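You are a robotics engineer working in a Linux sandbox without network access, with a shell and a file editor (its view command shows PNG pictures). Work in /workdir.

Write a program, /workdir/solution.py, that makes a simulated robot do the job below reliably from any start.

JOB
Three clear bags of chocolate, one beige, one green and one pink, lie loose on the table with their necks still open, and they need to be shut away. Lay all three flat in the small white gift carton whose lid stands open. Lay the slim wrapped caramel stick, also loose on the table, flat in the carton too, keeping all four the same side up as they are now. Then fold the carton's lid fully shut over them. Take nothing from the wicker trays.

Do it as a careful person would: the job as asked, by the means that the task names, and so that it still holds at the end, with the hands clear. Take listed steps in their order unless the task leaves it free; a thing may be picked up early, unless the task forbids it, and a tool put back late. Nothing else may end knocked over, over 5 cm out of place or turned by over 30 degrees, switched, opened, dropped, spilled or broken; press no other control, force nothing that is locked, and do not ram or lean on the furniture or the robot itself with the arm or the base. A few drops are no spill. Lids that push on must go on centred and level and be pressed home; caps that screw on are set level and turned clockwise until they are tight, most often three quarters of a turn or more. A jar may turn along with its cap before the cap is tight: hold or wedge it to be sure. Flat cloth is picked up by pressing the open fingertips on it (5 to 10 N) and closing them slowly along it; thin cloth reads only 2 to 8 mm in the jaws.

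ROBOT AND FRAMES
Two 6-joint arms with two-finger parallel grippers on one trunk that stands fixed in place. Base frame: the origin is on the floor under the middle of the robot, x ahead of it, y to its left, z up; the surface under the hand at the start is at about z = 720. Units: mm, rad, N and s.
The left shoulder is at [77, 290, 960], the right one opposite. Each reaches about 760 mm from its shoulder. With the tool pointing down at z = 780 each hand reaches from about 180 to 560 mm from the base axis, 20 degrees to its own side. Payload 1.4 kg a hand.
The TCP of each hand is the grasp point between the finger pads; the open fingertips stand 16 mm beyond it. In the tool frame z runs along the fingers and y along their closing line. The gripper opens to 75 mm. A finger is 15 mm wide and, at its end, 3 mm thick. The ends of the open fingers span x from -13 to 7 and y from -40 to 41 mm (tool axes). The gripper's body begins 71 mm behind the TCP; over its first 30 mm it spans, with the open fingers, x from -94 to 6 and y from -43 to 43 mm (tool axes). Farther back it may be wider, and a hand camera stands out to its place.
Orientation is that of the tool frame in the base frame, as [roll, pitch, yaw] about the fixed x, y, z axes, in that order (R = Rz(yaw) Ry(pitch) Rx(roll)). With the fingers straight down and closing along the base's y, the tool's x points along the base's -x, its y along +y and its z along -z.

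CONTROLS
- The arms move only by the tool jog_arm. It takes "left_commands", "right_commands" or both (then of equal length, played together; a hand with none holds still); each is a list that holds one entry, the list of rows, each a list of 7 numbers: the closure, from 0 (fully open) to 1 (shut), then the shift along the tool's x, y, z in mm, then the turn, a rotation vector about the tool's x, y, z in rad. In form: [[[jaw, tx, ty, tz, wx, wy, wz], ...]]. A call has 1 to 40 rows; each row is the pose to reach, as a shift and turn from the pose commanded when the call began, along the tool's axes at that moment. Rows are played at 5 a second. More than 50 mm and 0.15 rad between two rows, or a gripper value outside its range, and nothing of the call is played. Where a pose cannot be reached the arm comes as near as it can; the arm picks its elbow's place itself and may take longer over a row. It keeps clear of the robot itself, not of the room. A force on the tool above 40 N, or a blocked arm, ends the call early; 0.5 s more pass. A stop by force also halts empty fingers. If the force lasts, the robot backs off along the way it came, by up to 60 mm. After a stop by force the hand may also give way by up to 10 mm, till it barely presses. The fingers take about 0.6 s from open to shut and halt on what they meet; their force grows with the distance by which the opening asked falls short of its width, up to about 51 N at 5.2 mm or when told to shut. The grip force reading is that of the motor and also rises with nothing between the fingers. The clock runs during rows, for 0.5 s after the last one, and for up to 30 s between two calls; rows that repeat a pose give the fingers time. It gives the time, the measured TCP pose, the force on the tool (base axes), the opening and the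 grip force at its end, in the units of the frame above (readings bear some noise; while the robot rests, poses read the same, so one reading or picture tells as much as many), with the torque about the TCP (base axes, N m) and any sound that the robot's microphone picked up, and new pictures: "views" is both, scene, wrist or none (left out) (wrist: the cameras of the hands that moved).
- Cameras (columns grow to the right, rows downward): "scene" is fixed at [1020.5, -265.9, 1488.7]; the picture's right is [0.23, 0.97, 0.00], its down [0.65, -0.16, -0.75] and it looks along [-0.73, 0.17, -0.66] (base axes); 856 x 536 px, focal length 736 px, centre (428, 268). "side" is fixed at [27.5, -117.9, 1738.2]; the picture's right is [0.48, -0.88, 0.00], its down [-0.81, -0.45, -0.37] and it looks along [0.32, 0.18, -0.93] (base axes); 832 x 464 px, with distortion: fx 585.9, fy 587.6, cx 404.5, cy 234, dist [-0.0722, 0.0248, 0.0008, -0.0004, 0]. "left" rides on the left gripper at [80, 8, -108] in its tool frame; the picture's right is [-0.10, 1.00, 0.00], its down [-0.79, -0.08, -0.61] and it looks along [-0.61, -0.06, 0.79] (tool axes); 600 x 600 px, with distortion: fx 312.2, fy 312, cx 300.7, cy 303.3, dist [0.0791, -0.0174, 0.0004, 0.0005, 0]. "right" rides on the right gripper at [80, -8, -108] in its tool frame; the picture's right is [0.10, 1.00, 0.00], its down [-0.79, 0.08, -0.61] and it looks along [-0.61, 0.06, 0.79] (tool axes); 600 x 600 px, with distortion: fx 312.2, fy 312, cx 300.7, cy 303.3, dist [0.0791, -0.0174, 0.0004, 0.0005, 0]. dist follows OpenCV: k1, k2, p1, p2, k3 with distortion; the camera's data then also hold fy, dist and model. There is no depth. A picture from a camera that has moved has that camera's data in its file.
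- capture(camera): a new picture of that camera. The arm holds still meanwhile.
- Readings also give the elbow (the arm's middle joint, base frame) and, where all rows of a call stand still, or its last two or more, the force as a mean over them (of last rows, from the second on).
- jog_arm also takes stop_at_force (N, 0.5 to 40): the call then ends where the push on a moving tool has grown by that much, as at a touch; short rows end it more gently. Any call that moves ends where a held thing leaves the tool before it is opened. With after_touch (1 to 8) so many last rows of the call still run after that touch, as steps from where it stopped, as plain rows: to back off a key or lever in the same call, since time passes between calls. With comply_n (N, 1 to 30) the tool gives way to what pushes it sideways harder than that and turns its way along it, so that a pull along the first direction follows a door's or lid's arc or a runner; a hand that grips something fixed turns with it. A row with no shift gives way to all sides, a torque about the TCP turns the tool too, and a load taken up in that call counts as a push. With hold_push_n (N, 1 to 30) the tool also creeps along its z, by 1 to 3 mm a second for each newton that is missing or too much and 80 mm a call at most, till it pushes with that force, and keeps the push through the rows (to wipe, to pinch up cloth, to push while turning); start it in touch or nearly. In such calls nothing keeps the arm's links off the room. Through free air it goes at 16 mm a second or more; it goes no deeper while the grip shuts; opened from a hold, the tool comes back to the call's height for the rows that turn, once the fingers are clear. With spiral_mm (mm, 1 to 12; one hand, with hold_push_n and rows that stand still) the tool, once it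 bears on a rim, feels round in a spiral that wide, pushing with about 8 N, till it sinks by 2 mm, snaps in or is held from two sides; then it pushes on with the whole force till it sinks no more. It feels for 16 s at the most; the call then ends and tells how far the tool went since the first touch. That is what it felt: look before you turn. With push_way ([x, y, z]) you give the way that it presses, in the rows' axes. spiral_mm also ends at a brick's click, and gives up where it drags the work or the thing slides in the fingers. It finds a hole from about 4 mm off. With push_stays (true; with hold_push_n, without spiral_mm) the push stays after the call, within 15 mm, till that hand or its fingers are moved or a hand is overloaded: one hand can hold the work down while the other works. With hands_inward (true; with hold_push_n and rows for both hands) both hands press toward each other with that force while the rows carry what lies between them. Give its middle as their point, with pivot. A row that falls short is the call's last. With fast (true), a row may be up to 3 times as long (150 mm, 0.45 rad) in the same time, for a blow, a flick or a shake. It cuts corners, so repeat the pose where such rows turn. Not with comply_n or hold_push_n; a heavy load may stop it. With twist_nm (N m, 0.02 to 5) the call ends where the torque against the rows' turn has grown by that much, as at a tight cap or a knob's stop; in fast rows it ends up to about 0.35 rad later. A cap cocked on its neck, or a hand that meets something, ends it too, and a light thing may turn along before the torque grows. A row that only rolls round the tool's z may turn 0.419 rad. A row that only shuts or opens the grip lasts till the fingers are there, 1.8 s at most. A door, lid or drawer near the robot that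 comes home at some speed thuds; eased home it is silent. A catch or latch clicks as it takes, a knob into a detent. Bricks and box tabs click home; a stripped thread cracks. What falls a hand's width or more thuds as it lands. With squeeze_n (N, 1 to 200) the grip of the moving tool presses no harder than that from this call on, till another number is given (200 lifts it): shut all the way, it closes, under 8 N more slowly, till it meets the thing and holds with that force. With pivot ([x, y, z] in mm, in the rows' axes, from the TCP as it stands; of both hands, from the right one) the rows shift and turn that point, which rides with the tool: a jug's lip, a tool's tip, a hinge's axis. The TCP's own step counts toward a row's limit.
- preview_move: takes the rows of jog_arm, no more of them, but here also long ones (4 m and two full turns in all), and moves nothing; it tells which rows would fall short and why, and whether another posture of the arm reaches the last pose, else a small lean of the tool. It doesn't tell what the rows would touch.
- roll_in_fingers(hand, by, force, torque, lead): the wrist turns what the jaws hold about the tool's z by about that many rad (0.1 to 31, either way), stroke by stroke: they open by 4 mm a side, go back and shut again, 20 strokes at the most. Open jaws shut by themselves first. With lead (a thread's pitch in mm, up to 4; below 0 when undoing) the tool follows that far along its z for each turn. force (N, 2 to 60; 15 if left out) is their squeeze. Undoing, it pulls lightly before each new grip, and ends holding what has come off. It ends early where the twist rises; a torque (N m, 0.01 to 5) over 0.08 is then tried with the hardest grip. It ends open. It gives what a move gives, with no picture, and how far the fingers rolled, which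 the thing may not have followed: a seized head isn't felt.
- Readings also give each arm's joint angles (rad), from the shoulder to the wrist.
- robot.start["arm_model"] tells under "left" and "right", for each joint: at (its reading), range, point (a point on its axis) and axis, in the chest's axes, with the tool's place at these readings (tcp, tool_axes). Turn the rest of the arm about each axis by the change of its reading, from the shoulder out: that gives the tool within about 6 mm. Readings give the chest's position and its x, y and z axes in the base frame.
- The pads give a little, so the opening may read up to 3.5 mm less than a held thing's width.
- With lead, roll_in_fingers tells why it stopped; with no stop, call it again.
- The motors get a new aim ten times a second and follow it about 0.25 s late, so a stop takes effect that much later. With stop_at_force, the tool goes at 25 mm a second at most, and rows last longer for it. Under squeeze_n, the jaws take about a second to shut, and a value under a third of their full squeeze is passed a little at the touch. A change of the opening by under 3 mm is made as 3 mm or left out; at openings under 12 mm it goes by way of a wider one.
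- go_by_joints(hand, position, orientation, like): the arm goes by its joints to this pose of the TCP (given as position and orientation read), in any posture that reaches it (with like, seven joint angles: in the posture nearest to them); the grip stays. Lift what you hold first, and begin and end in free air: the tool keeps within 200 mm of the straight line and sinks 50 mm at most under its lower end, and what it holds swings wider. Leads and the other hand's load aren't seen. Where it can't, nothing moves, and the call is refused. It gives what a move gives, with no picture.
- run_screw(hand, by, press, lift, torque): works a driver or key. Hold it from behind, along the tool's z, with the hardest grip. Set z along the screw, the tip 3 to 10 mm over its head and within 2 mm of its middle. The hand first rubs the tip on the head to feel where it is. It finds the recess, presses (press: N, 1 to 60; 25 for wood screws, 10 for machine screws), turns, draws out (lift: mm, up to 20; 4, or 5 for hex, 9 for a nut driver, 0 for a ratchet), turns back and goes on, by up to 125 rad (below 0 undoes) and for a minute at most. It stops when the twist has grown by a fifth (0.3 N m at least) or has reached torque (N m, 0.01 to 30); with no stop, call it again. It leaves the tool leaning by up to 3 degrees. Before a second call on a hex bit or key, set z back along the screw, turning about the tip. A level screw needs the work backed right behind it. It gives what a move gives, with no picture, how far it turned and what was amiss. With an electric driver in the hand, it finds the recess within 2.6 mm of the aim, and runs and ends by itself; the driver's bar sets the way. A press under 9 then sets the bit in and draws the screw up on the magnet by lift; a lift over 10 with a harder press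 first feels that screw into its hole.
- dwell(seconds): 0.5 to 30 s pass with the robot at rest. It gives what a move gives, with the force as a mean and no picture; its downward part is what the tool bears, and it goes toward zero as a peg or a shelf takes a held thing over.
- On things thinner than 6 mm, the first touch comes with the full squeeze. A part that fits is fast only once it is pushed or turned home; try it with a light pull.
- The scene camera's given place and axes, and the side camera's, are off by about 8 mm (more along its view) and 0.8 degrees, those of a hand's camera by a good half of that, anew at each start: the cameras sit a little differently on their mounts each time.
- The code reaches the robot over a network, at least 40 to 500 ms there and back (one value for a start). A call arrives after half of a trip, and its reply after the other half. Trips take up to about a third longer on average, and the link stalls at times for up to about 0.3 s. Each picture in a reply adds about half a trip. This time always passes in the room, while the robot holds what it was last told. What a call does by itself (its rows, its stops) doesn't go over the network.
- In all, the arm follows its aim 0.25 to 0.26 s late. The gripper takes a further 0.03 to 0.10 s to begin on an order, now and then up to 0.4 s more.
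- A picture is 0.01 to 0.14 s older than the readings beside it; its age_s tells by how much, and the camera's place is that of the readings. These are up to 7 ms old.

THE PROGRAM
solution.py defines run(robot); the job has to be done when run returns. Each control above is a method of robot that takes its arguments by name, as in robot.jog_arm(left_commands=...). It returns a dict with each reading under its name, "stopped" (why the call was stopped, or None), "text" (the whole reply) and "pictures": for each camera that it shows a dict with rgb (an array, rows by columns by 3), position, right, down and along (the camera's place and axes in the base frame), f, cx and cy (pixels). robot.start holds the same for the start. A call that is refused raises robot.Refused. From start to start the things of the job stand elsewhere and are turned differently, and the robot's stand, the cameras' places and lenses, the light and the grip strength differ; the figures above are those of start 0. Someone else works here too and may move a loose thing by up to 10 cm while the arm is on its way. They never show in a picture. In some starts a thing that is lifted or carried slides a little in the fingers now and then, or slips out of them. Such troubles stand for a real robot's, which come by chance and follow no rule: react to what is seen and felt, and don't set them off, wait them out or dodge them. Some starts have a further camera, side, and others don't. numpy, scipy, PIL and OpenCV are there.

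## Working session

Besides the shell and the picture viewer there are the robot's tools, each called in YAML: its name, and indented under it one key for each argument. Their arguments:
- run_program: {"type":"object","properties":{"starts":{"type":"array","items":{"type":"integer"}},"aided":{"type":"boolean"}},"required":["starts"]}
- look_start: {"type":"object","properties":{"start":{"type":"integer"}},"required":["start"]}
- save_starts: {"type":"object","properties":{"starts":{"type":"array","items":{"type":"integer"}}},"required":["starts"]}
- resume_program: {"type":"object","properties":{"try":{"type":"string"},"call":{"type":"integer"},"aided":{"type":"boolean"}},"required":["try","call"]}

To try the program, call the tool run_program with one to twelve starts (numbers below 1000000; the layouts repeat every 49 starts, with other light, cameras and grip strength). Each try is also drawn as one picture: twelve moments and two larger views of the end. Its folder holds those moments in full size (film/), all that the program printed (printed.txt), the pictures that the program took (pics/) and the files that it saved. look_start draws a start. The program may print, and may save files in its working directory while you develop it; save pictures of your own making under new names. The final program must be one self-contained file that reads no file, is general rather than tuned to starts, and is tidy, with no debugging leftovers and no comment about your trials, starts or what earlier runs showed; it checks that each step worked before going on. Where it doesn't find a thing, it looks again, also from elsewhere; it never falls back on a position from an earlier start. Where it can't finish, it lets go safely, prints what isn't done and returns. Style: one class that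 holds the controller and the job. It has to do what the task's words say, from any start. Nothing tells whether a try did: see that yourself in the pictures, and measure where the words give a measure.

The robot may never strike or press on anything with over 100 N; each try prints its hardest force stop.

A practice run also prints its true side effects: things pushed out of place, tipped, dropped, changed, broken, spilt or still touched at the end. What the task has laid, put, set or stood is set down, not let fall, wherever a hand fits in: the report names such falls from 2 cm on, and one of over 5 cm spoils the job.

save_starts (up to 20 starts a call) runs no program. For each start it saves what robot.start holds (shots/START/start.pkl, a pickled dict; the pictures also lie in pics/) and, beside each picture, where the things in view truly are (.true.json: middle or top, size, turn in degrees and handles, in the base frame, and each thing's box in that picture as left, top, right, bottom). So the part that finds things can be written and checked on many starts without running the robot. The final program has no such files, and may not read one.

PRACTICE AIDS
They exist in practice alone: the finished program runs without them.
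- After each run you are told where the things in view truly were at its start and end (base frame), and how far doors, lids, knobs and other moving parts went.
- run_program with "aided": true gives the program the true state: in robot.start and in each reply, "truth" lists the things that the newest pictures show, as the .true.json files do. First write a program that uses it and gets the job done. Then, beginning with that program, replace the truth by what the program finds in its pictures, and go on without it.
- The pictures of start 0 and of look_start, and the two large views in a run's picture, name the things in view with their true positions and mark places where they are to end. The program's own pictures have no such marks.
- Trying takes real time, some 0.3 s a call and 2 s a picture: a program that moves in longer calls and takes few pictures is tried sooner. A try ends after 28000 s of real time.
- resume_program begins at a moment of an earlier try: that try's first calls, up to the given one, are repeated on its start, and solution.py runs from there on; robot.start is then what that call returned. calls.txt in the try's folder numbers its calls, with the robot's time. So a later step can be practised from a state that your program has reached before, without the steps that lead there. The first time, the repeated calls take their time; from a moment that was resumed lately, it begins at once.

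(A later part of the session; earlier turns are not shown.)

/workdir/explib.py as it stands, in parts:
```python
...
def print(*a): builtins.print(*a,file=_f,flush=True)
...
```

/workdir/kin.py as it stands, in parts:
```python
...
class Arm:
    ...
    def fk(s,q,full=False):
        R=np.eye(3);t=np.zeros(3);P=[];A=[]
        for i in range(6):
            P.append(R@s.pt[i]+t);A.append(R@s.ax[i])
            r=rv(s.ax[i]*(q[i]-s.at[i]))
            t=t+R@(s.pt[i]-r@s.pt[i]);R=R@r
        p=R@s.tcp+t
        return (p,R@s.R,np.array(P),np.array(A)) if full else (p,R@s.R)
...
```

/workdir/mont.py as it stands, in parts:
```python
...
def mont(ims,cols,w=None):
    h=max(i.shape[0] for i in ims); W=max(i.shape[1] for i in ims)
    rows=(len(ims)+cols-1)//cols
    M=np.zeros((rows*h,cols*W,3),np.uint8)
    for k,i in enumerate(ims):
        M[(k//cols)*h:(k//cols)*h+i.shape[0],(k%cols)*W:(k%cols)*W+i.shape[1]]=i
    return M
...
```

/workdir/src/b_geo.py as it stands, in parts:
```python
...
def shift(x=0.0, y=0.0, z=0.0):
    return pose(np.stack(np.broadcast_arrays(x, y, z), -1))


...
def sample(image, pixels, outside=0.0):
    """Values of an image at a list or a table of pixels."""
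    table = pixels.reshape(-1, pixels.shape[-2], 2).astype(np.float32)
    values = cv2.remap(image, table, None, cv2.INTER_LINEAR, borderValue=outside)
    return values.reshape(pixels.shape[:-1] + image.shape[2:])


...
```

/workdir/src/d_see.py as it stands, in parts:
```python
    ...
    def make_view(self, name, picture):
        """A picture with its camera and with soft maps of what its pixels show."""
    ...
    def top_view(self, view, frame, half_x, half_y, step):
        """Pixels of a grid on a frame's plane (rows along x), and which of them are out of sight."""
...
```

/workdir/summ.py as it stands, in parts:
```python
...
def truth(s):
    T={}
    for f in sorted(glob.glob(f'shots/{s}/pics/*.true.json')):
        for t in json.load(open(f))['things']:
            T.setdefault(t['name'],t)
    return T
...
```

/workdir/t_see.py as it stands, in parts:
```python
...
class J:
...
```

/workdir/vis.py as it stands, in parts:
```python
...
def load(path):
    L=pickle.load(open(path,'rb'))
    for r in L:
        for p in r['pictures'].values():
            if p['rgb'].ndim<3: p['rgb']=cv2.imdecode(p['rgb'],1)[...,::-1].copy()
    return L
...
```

```bash
cd /workdir && cat t_see.py t_see2.py an4.py an6.py exp4.py summ.py mont.py
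```

```text
import sys,pickle,time
from summ import truth
src=open('src/a_head.py').read()+"FINGER_OUTLINE=np.array([[9,-1,16],[9,4,16],[-13,-1,10],[-38,-1,-25],[-60,-1,-60],[7,33,-58]])\n"+open('src/b_geo.py').read()+'''
class J:
    carton=None
    def __init__(s,d):
        s.d=d; s.arms={h:Record(mount=inv(s.tool_pose(h))@s.camera_pose(d['pictures'][h])) for h in HANDS}
    def tool_pose(s,h): return pose(s.d[h+'_position'],Rotation.from_euler('xyz',s.d[h+'_orientation']).as_rotvec())
    def read_joints(s,h): return None
    def opening(s,h): return s.d[h+'_width']
'''+open('src/d_see.py').read()
exec(src)
N={'filled almond bag':'beige bag','filled matcha bag':'green bag','filled strawberry bag':'pink bag','spare caramel slim stick':'caramel stick'}
def one(s):
    cv2.setNumThreads(1)
    d=pickle.load(open(f'shots/{s}/start.pkl','rb')); j=J(d); T=truth(s); V=[j.make_view(n,p) for n,p in d['pictures'].items()]
    t=time.time(); c=j.search_carton([v for v in V if v.name!='side'],LID_OPEN); g=T['gift carton']; gc=g.get('top',g.get('centre'))
    o=f"{s}:"+(f"{norm(c.frame[:2,3]-gc[:2]):.0f}mm,{wrap(yaw_of(c.frame)-g['yaw']*DEG)/DEG:.0f}d,{c.met},{c.share:.2f},{time.time()-t:.0f}s" if c else 'NONE')
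    j.carton=c; R=[]
    for v in V:
        for p in j.spot_packets(v):
            m=[n for n in N if norm(p.frame[:2,3]-T[n]['centre'][:2])<(55 if v.hand else 40) and abs(wrap(yaw_of(p.frame)-(T[n]['yaw']+90)*DEG,np.pi))<12*DEG and PACKETS[N[n]] is p.shape]
            R.append(dict(s=s,v=v.name,shape=p.shape.name,true=N[m[0]] if m else None,name=p.name,flip=bool(m) and abs(wrap(yaw_of(p.frame)-(T[m[0]]['yaw']+90)*DEG))>1,xy=p.frame[:2,3],**{k:float(getattr(p,k)) for k in('score','patch','outline','sweet','lead','rosy','tinted')},im=sample(v.rgb,j.top_view(v,p.frame@shift(z=5),75,37,1)[0])))
    return o,R
if __name__=='__main__':
    from multiprocessing import Pool
    r=Pool(2).map(one,range(30)); print(*[a for a,_ in r]); pickle.dump(sum([b for _,b in r],[]),open('det.pkl','wb'))
import pickle,numpy as np
np.set_printoptions(precision=2,suppress=True,linewidth=170)
R=pickle.load(open('det.pkl','rb')); K=('score','patch','outline','sweet','tinted','rosy')
for n in['beige bag','green bag','pink bag','caramel stick']:
    A=[r for r in R if r['true']==n]; print(n,{v:sum(r['v']==v for r in A) for v in('scene','side','left','right')},'flip',sum(r['flip'] for r in A),'misnamed',sum(r['name']!=n for r in A),*[f"{k}{np.percentile([r[k] for r in A],[0,10,50,100])}" for k in K])
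for n in['bag','stick']:
    A=[r for r in R if not r['true'] and r['shape']==n]; print('false',n,len(A),*[f"{k}{np.percentile([r[k] for r in A],[50,90,100])}" for k in K])
from vis import *
from kin import Arm
O=pickle.load(open('fits.pkl','rb'))
def torque(a,q):
    p,R,P,A=a.fk(q,True)
    C=[(P[1]+P[2])/2,(P[2]+P[3])/2,P[4],P[5],P[5]+50*R[:,2]]; M=[1.47,.98,.47,.4,.7]
    return np.array([sum(A[j]@np.cross(C[k]-P[j],[0,0,-9.81e-3*M[k]]) for k in range(max(j-1,0),5)) for j in range(6)])
def fitgroup(G,mode,show=False):
    h=G[0]['h']; a=Arm(G[0]['model'])
    Q=[np.array(o['r'][h+'_joint angles'])[a.idx] for o in G]; T=[torque(a,q) for q in Q]; F=[a.fk(q) for q in Q]
    W=[np.linalg.cholesky(np.linalg.inv(o['m']['cov']*9+np.eye(6)*.05)).T for o in G]
    sig=np.r_[[.03]*6,[4]*3,[.008]*3,[1,1,1,.008],[1e-6,.003,.003,.01,.02,.02] if 's' in mode else [1e-6]*6,[1e-6,1e-6,1e-6,.01,.01,.01] if 'b' in mode else [1e-6]*6]
    def res(z,raw=False):
        x=z*sig; out=[]
        for o,q,t,(p0,R0),w in zip(G,Q,T,F,W):
            p1,R1=a.fk(q+x[:6]+x[16:22]*t+x[22:28]*np.tanh(t/.1)); cp=R0.T@(o['read'][0]-p0)+x[6:9]; cR=rv(x[9:12])@R0.T@o['read'][1]
            Rc=rv([0,0,x[15]])@o['Rc']; p=Rc.T@(p1+R1@cp-o['c']-x[12:15]); R=Rc.T@R1@cR
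            e=np.r_[p-o['pose'][0],200*logm(o['pose'][1].T@R)]
            if raw:
                dR=R@o['pose'][1].T; X=np.array([0,0,30]); out.append(np.r_[p+dR@(X-o['pose'][0])-X,np.degrees(logm(dR))])
            else: out.append(w@e)
        return np.array(out) if raw else np.r_[np.ravel(out),z]
    r=least_squares(res,np.zeros(len(sig)),loss='soft_l1'); x=r.x*sig; E=res(r.x,True)
    print(G[0]['s'],h[0],mode,'cost %.0f'%r.cost,'med',np.median(abs(E),0),'off',np.degrees(x[:6]).round(1),'cam',x[6:9].round(1),'sag',(x[17:22]*1e3).round(1),'bl',np.degrees(x[25:28]).round(2))
    if show: print(E.round(1))
for mode in ['','s','sb']:
  for s in [0,1,2,4]:
    for h in('left','right'):
        G=[o for o in O if o['s']==s and o['h']==h and o['m']['good'].sum()>.74*o['m']['seen']]
        fitgroup(G,mode)
from vis import *
from kin import Arm
from mont import mont
def tips(v):
    m=cv2.GaussianBlur(v.rgb,(0,0),.7).max(2); out=[]
    for x0,x1 in((150,290),(310,450)):
        w=m[215:345,x0:x1]; th=(np.percentile(w,3)+np.percentile(w,70))/2
        n,lab,st,_=cv2.connectedComponentsWithStats((w<th).astype(np.uint8)); k=1+st[1:,4].argmax(); y,x=np.nonzero(lab==k); s=y<y.min()+4
        out.append([x[s].mean()+x0,y.min()+215-.5])
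    return np.array(out)
ims=[]
for h in('left','right'):
    X=[];M=[]
    for s in range(30):
        d=pickle.load(open(f'shots/{s}/start.pkl','rb')); v=View(d['pictures'][h]); R=Rot.from_euler('xyz',d[h+'_orientation']).as_matrix(); cp=R.T@(v.p-d[h+'_position']); cR=R.T@v.R
        t=tips(v); K=np.array([[v.f[0],0,v.c[0]],[0,v.f[1],v.c[1]],[0,0,1]]); r=np.c_[cv2.undistortPoints(t[:,None],K,v.d)[:,0],[1,1]]@cR.T
        X.append((cp+r*((16-cp[2])/r[:,2:]))[:,:2].ravel()); M.append(np.r_[cp,v.f[0],cR[:,2]])
        if s<6 and h=='left': ims.append(cv2.resize(v.rgb[int(t[0,1])-10:int(t[0,1])+40,int(t[0,0])-25:int(t[0,0])+25,::-1],(250,250),interpolation=cv2.INTER_NEAREST))
    X=np.array(X); print(h,np.median(X,0),X.mean(0),X.std(0),'mount',np.mean(M,0),np.std(M,0))
L=load('runs/005_start1/log.pkl'); E=[]
for r in L:
  for h in('left','right'):
    a=Arm(L[0]['arm_model'][h]); p,R=a.fk(np.array(r[h+'_joint angles'])[a.idx]); E.append(p-r[h+'_position'])
print('fk',np.mean(E,0),np.std(E,0))
def spheres(a,q,w):
    p,R,P,A=a.fk(q,True); g=w/2
    S=[(x,s*(g+y),z,r) for s in(1,-1) for x,y,z,r in[(0,2,12,4),(-7,2,12,4),(0,3,0,6),(-14,3,-2,6),(-2,6,-18,8),(-25,5,-18,8),(-4,10,-38,11),(-42,8,-38,11),(-10,16,-60,16),(-42,14,-60,16),(-70,14,-64,14)]]
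    S+=[(x,y,-82,20) for x in(-14,-74) for y in(-32,0,32)]+[(-44,0,z,36) for z in(-110,-140,-170)]+[(86,0,-116,24),(50,0,-122,12),(20,0,-128,12)]
    S=np.array(S,float); W=p+R@[-44,0,-166]; up=P[4]-W; up/=np.linalg.norm(up)
    return np.vstack([p+S[:,:3]@R.T,W+50*up,(W+P[3])/2+40*up,P[3],P[3]*.75+P[2]*.25]),np.r_[S[:,3],38,36,46,45]
ims2=[]
for s,i,h in((1,36,'left'),(1,41,'left'),(2,36,'right'),(2,40,'right'),(0,38,'left'),(4,39,'right')):
    L=load(f'runs/005_start{s}/log.pkl'); r=L[i]; a=Arm(L[0]['arm_model'][h]); v=View(r['pictures']['scene'])
    C,rad=spheres(a,np.array(r[h+'_joint angles'])[a.idx],r[h+'_width']); uv=v.proj(C); k=1.5
    im=cv2.resize((255*(v.rgb[...,::-1]/255)**.55).astype(np.uint8),None,fx=k,fy=k)
    for u,c,ra in zip(uv,C,rad): cv2.circle(im,tuple((u*k).astype(int).tolist()),int(k*ra*v.f[0]/((c-v.p)@v.R[:,2])),(0,0,255),1)
    x,y=np.maximum((uv.mean(0)*k).astype(int)-[250,330],0); ims2.append(im[y:y+470,x:x+500])
cv2.imwrite('v/a.png',np.vstack([mont(ims,6),mont(ims2,3)]))
OFF={'left':np.radians([0.5,-0.9,1.8,-2.2,0.4,-2.6]),'right':np.radians([1.4,-0.4,0.1,-2.3,0.5,-2.2])}
def run(robot):
    x=X(robot)
    A={h:Arm(robot.start['arm_model'][h]) for h in('left','right')}
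    def rd(h,tip,R):
        q,e=A[h].ik(np.array(tip)-16*R[:,2],R,[0.4,.5,1.5,1,1.57,0])
        if e>1: print('IKFAIL',e)
        return A[h].fk(q-OFF[h])
    def T(n):
        t=x.truth[n]; print('      TRUTH',n,{k:t[k] for k in('centre','size','yaw','tilt','foot_top_z','now','pivot') if k in t})
    def touch(h,d=45,f=5):
        p,R=x.cmd[h]; x.jog(h,[(p-[0,0,d],R)],step=4,stop_at_force=f)
        p,R=A[h].fk(np.array(x.last[h+'_joint angles'])[A[h].idx]+OFF[h]); print('      tip',p+16*R[:,2])
    def up(h,d,**k):
        p,R=x.cmd[h]; x.jog(h,[(p+[0,0,d],R)],step=15,quiet=True,**k)
    def frame(n):
        t=x.truth[n]; return np.r_[t['centre'][:2],720],Rz(t['yaw'])[:,1],t['yaw']+90
    h='right'; out=[]
    x.jog(h,[(np.array([330,-100,930.]),tool(30))],quiet=True)
    for yaw in(-60,-30,0,45,90,135):
      for tilt in(-20,0,25):
        for z in(736,790,850,930):
            p0,R0=x.cmd[h]; R=tool(yaw,tilt)
            rows=[[0.,*map(float,R0.T@(np.array([XX,-100,z])-p0)),*map(float,logm(R0.T@R))] for XX in range(320,120,-5)]
            r=robot.preview_move(right_commands=[rows]); out.append((yaw,tilt,z,r))
    pickle.dump(out,open('prev.pkl','wb')); print(str(out[9])[:900])
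    rng=np.random.default_rng(0); a=A[h]; lag=[]
    q0=a.ik(np.array([350,-250,940.]),tool(0,15))[0]
    for i in range(30):
        qm=a.ik(*x.pose(h),q0)[0]; q=q0+rng.uniform(-1,1,6)*(.1 if i<22 else .02); qc=a.ik(*x.cmd[h],q0)[0]
        x.jog(h,[a.fk(qc+(q-qc)*k/4) for k in range(1,5)],quiet=True); lag.append((qc,qm,q,np.array(x.last[h+'_joint angles'])[a.idx]))
    pickle.dump(lag,open('lag.pkl','wb'))
    x.jog(h,[rd(h,[300,-330,950],DOWN)],quiet=True,views='scene')
    n='spare caramel slim stick'; h='left'; c,u,yaw=frame(n); g=c-12*u; R=tool(-8,40); cc=np.array([327,29,722.]); print('ITEM')
    x.jog(h,[rd(h,g+[0,0,70],R)],jaw=.1,quiet=True,views='wrist'); x.jog(h,[rd(h,g+[0,0,22],R)],quiet=True,views='wrist'); touch(h,45,7)
    x.jog(h,[x.cmd[h]],jaw=1,squeeze_n=12,hold=6,views='wrist'); T(n); up(h,80,views='both'); T(n)
    R=tool(38,40); g=cc+12*Rz(38)[:,0]
    x.jog(h,[rd(h,g+[0,0,90],R)],quiet=True); x.jog(h,[rd(h,g+[0,0,55],R)],quiet=True,views='both'); T(n)
    e=np.r_[(cc-x.truth[n]['centre'])[:2],-5]; p,Rc=x.cmd[h]; x.jog(h,[(p+e,Rc)],quiet=True); touch(h,35,7); T(n)
    w=x.last[h+'_width']; x.jog(h,[x.cmd[h]],jaw=1-(w+12)/75,hold=3,quiet=True); T(n); up(h,70,views='both'); T(n); up(h,100)
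    x.jog(h,[rd(h,[300,330,900],DOWN)],quiet=True)
    h='right'; R=tool(38,20); u=Rz(-52)[:,0]; piv=np.array(x.truth['gift carton lid']['pivot'])
    def at(ang,r): return piv+r*(-u*np.cos(np.radians(ang))+np.array([0,0,1])*np.sin(np.radians(ang)))
    p=at(135,115); x.jog(h,[rd(h,p+[0,0,60],R)],jaw=1,quiet=True); x.jog(h,[rd(h,p,R)],quiet=True,views='both'); T('gift carton lid')
    for ang in [125,115,105,90,70,50,30,15,8]:
        x.jog(h,[rd(h,at(ang,97 if ang>60 else 92),R)],step=6,quiet=True)
    touch(h,40,6); T('gift carton lid'); up(h,100,views='both')
    for n in list(x.truth)[:6]: T(n)
    x.save()
import json,glob,pickle,sys,os
import numpy as np
def truth(s):
    T={}
    for f in sorted(glob.glob(f'shots/{s}/pics/*.true.json')):
        for t in json.load(open(f))['things']:
            T.setdefault(t['name'],t)
    return T
if __name__=='__main__':
  for s in sorted(int(x) for x in os.listdir('shots')):
    T=truth(s); d=pickle.load(open(f'shots/{s}/start.pkl','rb'))
    o=f'{s:2d} '
    c=T.get('gift carton'); l=T.get('gift carton lid')
    if c: o+=f"C{c['top']} {c['size']} y{c['yaw']:.0f} "
    if l: o+=f"lid {l['now']} piv{l['pivot']} h{l['handles']} "
    print(o)
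    o='     '
    for n in ['filled almond bag','filled matcha bag','filled strawberry bag','spare caramel slim stick']:
        t=T.get(n)
        o+= f"{n.split()[1][:3]}({t['centre'][0]:.0f},{t['centre'][1]:.0f},{t['centre'][2]:.0f}) y{t['yaw']:.0f} {[int(a) for a in t['size']]} " if t else f'{n} NONE '
    print(o)
    print('     ',list(d['pictures']), d['pictures']['scene']['position'], d['pictures']['scene']['rgb'].shape, d['left_position'], d['right_position'], d['chest position'])
import sys,pickle,cv2,numpy as np
def mont(ims,cols,w=None):
    h=max(i.shape[0] for i in ims); W=max(i.shape[1] for i in ims)
    rows=(len(ims)+cols-1)//cols
    M=np.zeros((rows*h,cols*W,3),np.uint8)
    for k,i in enumerate(ims):
        M[(k//cols)*h:(k//cols)*h+i.shape[0],(k%cols)*W:(k%cols)*W+i.shape[1]]=i
    return M
if __name__=='__main__':
    cam=sys.argv[1]; ss=[int(a) for a in sys.argv[3:]]
    ims=[]
    for s in ss:
        d=pickle.load(open(f'shots/{s}/start.pkl','rb'))
        if cam not in d['pictures']: continue
        im=np.ascontiguousarray(d['pictures'][cam]['rgb'][...,::-1]); cv2.putText(im,str(s),(5,25),0,1,(0,0,255),2); ims.append(im)
    cv2.imwrite(sys.argv[2],mont(ims,2 if cam in('scene','side') else 3))
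```

View /workdir/start0/pics/000_scene.png

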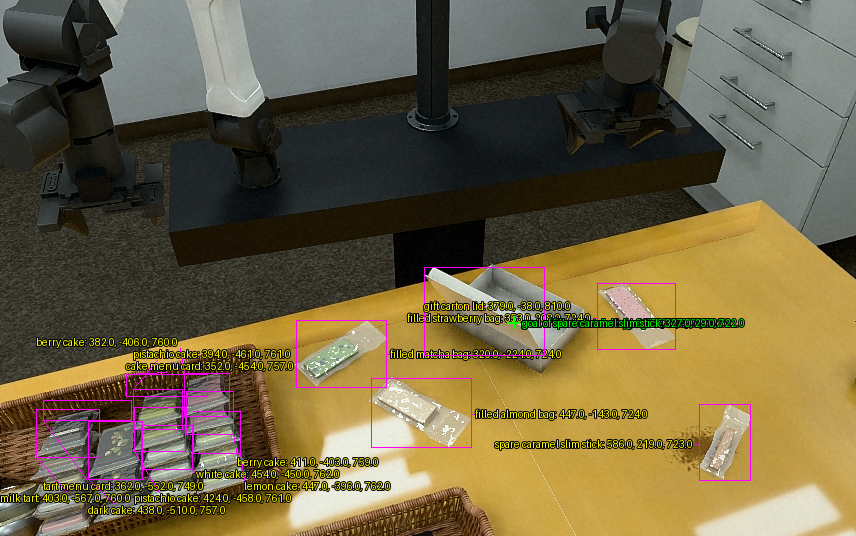

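```bash
cd /workdir && cat > t_see3.py <<'E'
import pickle,numpy as np,cv2
from mont import mont
np.set_printoptions(precision=2,suppress=True,linewidth=170)
R0=pickle.load(open('det.pkl','rb')); R=[]
for r in sorted(R0,key=lambda r:-r['score']):
    if not any(o['s']==r['s'] and o['v']==r['v'] and np.linalg.norm(o['xy']-r['xy'])<60 for o in R): R.append(r)
K=('score','patch','outline','sweet','lead','tinted','rosy')
for n in['beige bag','green bag','pink bag','caramel stick']:
    A=[r for r in R if r['true']==n]; print(n,{v:sum(r['v']==v for r in A) for v in('scene','side','left','right')},'flip',sum(r['flip'] for r in A),'misnamed',sum(r['name']!=n for r in A),*[f"{k}{np.percentile([r[k] for r in A],[0,10,50,100])}" for k in K])
for n in['bag','stick']:
    A=[r for r in R if not r['true'] and r['shape']==n]; print('false',n,len(A),*[f"{k}{np.percentile([r[k] for r in A],[50,90,100])}" for k in K])
def im(r):
    i=cv2.resize(np.ascontiguousarray(r['im'][...,::-1]).astype(np.uint8),None,fx=1.3,fy=1.3)
    for k,t in enumerate([f"{r['s']}{r['v'][:2]} {r['name'][:3]}",f"{r['score']:.2f} {'F' if r['flip'] else ''}",f"{r['outline']:.1f} {r['sweet']:.1f}"]): cv2.putText(i,t,(1,11+12*k),0,.4,(255,0,0),1)
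    return i
A=sorted([r for r in R if r['true']],key=lambda r:r['score'])[:28]
B=sorted([r for r in R if r['true'] and (r['flip'] or r['name']!=r['true'])],key=lambda r:-r['score'])[:14]
C=sorted([r for r in R if not r['true']],key=lambda r:-r['score'])[:28]
cv2.imwrite('v/a.png',np.vstack([mont([im(r) for r in X],14) for X in(A,B,C)]))
E
python3 t_see3.py
```

```text
beige bag {'scene': 29, 'side': 24, 'left': 15, 'right': 25} flip 0 misnamed 0 score[0.66 1.19 1.78 2.48] patch[0.99 1.28 1.66 1.99] outline[0.26 0.4  0.51 0.84] sweet[0.25 0.34 0.61 0.88] lead[0.01 0.14 0.3  0.49] tinted[0.   0.44 0.93 1.  ] rosy[-0.02  0.01  0.04  0.08]
green bag {'scene': 29, 'side': 26, 'left': 9, 'right': 24} flip 1 misnamed 1 score[0.44 1.31 2.07 2.57] patch[0.99 1.37 1.81 1.97] outline[0.31 0.42 0.59 0.87] sweet[0.09 0.47 0.72 0.91] lead[0.01 0.22 0.38 0.51] tinted[0.11 0.68 0.92 1.  ] rosy[-0.19 -0.16 -0.13  0.03]
pink bag {'scene': 29, 'side': 27, 'left': 30, 'right': 7} flip 3 misnamed 4 score[0.69 1.21 2.08 2.61] patch[1.01 1.34 1.76 1.99] outline[0.32 0.41 0.61 0.86] sweet[0.25 0.41 0.68 0.92] lead[0.03 0.22 0.39 0.55] tinted[0.45 0.67 0.99 1.  ] rosy[0.03 0.13 0.17 0.22]
caramel stick {'scene': 29, 'side': 27, 'left': 28, 'right': 12} flip 2 misnamed 0 score[0.67 1.24 1.87 2.31] patch[1.12 1.36 1.85 1.98] outline[0.14 0.42 0.66 0.88] sweet[0.14 0.24 0.41 0.73] lead[0.   0.06 0.17 0.32] tinted[0.12 0.82 1.   1.  ] rosy[0.02 0.06 0.09 0.13]
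false bag 114 score[0.8  1.08 1.7 ] patch[1.2  1.32 1.63] outline[0.23 0.4  0.64] sweet[0.37 0.59 0.7 ] lead[0.06 0.21 0.38] tinted[0.68 0.97 1.  ] rosy[0.03 0.07 0.1 ]
false stick 200 score[0.82 1.13 1.62] patch[1.22 1.41 1.66] outline[0.28 0.45 0.65] sweet[0.35 0.51 0.67] lead[0.04 0.17 0.37] tinted[0.76 1.   1.  ] rosy[0.03 0.07 0.25]
```

View /workdir/v/a.png

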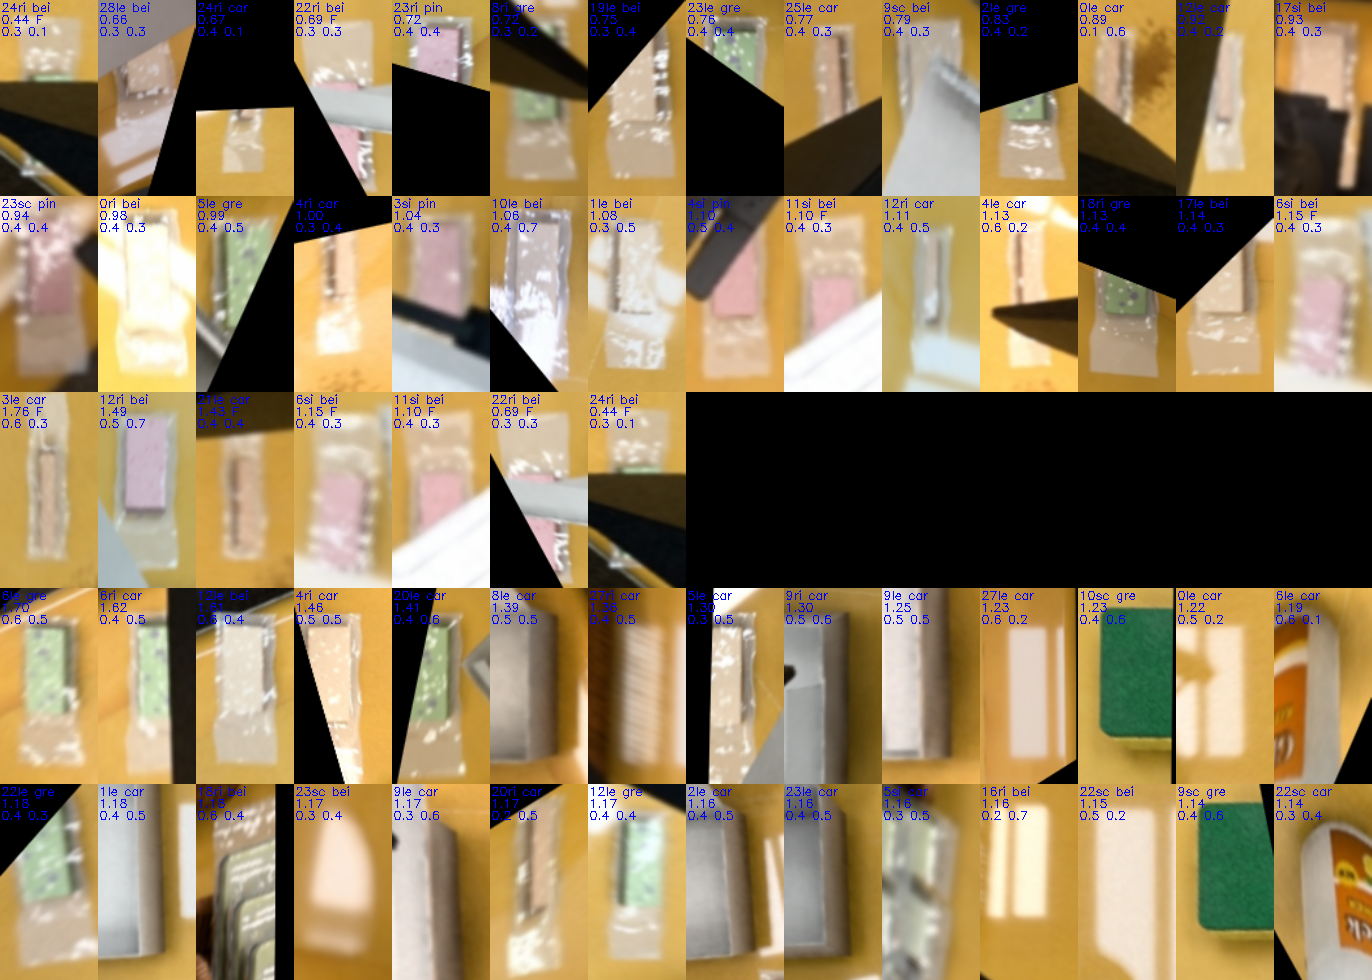

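```bash
cd /workdir && rm det.pkl
python3 - <<'E'
import pickle,numpy as np
from kin import Arm
from summ import truth
np.set_printoptions(precision=3,suppress=True,linewidth=170)
d=pickle.load(open('shots/3/start.pkl','rb'))
print(d['arm_model']['left']); print([k for k in d])
a=Arm(d['arm_model']['left']); p,R,P,A=a.fk(np.array([0,0,0,0,np.pi/2,0]),True); print(p,R,P,A,sep='\n')
C=[]
for s in range(30):
    d=pickle.load(open(f'shots/{s}/start.pkl','rb')); C.append(np.r_[d['chest position'],np.array(d['chest axes'])[[0,0,1],[1,2,2]],d['left_position'],d['right_position']])
print(np.min(C,0),np.max(C,0),sep='\n')
T=truth(3)
for n,t in T.items():
    if not any(k in n for k in('cake','tart')): print(n,{k:v for k,v in t.items() if k in('centre','top','size','yaw')})
import scipy; print(scipy.__version__,np.__version__)
E
```

```text
{'at': [0.12636, 0.02391, 0.0, 1.71828, 1.38736, 1.57848, 0.12776], 'range': [[-2.58309, 3.01942], [-1.53589, 2.05949], [0.0, 0.0], [0.03491, 3.05433], [-1.53589, 1.53589], [0.03491, 3.10669], [-2.05949, 2.05949]], 'point': [[60.0, 300.0, -40.9], [79.8, 297.5, 0.0], [79.8, 297.5, 0.0], [86.1, 296.7, 263.9], [335.8, 265.0, 281.2], [375.8, 259.9, 207.7], [337.1, 265.1, 172.0]], 'axis': [[0.0, 0.0, -1.0], [0.126, 0.992, 0.0], [0.0, 0.0, 0.0], [0.126, 0.992, 0.0], [0.126, 0.992, 0.0], [0.992, -0.126, 0.012], [-0.0128, -0.0062, 0.9999]], 'slides': [False, False, False, False, False, False, False], 'tcp': [294.8, 265.8, 40.4], 'tool_axes': [[-0.9999, -0.0015, -0.0129], [-0.0016, 1.0, 0.0062], [0.0128, 0.0062, -0.9999]]}
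['stopped', 'text', 'clock', 'left_position', 'left_orientation', 'left_force', 'left_moment', 'left_width', 'left_grasp_force', 'left_joint angles', 'left_elbow', 'right_position', 'right_orientation', 'right_force', 'right_moment', 'right_width', 'right_grasp_force', 'right_joint angles', 'right_elbow', 'chest position', 'chest axes', 'pictures', 'arm_model']
[  64.056  299.984 1709.295]
[[ 1.  0.  0.]
 [-0.  1.  0.]
 [-0. -0.  1.]]
[[  60.     300.     919.1  ]
 [  79.957  300.015  960.   ]
 [  79.997  300.015 1223.976]
 [  20.021  300.03  1469.042]
 [ -19.415  300.01  1543.022]
 [  20.059  300.022 1578.251]]
[[ 0.  0. -1.]
 [-0.  1.  0.]
 [-0.  1.  0.]
 [-0.  1. -0.]
 [-1. -0.  0.]
 [-0. -0. -1.]]
[  -0.3     -0.3    959.9     -0.001    0.       0.     246.9     84.5    965.4    262.4   -463.3    964.   ]
[   0.2    0.2  960.3    0.     0.     0.   349.3  324.5 1029.2  346.7   -3.3 1021.4]
filled almond bag {'centre': [313.0, -59.0, 724.0], 'size': [50.0, 128.0, 8.0], 'yaw': -84.0}
gift carton {'top': [327.0, 117.0, 722.0], 'size': [100.0, 150.0], 'yaw': 165.0}
filled matcha bag {'centre': [360.0, -176.0, 724.0], 'size': [50.0, 128.0, 8.0], 'yaw': -161.0}
filled strawberry bag {'centre': [243.0, 368.0, 724.0], 'size': [50.0, 128.0, 8.0], 'yaw': 11.0}
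spare caramel slim stick {'centre': [528.0, 216.0, 723.0], 'size': [29.0, 116.0, 7.0], 'yaw': 60.0}
gift carton lid {'centre': [246.0, 138.0, 810.0]}
1.16.1 2.3.5
```

```bash
cd /workdir && python3 - <<'E'
import pickle,numpy as np,cv2
from summ import truth
from mont import mont
import t_see as S
names=set()
for s in range(30): names|=set(n for n in truth(s) if 'cake' not in n and 'tart' not in n)
print(names)
ims=[]
for s in range(30):
    d=pickle.load(open(f'shots/{s}/start.pkl','rb')); j=S.J(d); v=j.make_view('scene',d['pictures']['scene'])
    px,_=j.top_view(v,S.shift(480,50,722),380,600,4.5); im=S.sample(v.rgb,px)[::-1,::-1,::-1].astype(np.uint8).copy(); cv2.putText(im,str(s),(2,14),0,.5,(0,0,255),2); ims.append(im)
cv2.imwrite('v/a.png',mont(ims,5))
E
```

```text
{'spray bottle trigger', 'gift carton', 'filled matcha bag', 'blueberry name card', 'paper cup', 'gift carton lid', 'sponge', 'spare caramel slim stick', 'caramel name card', 'blueberry chocolate bar', 'filled almond bag', 'filled strawberry bag'}
```

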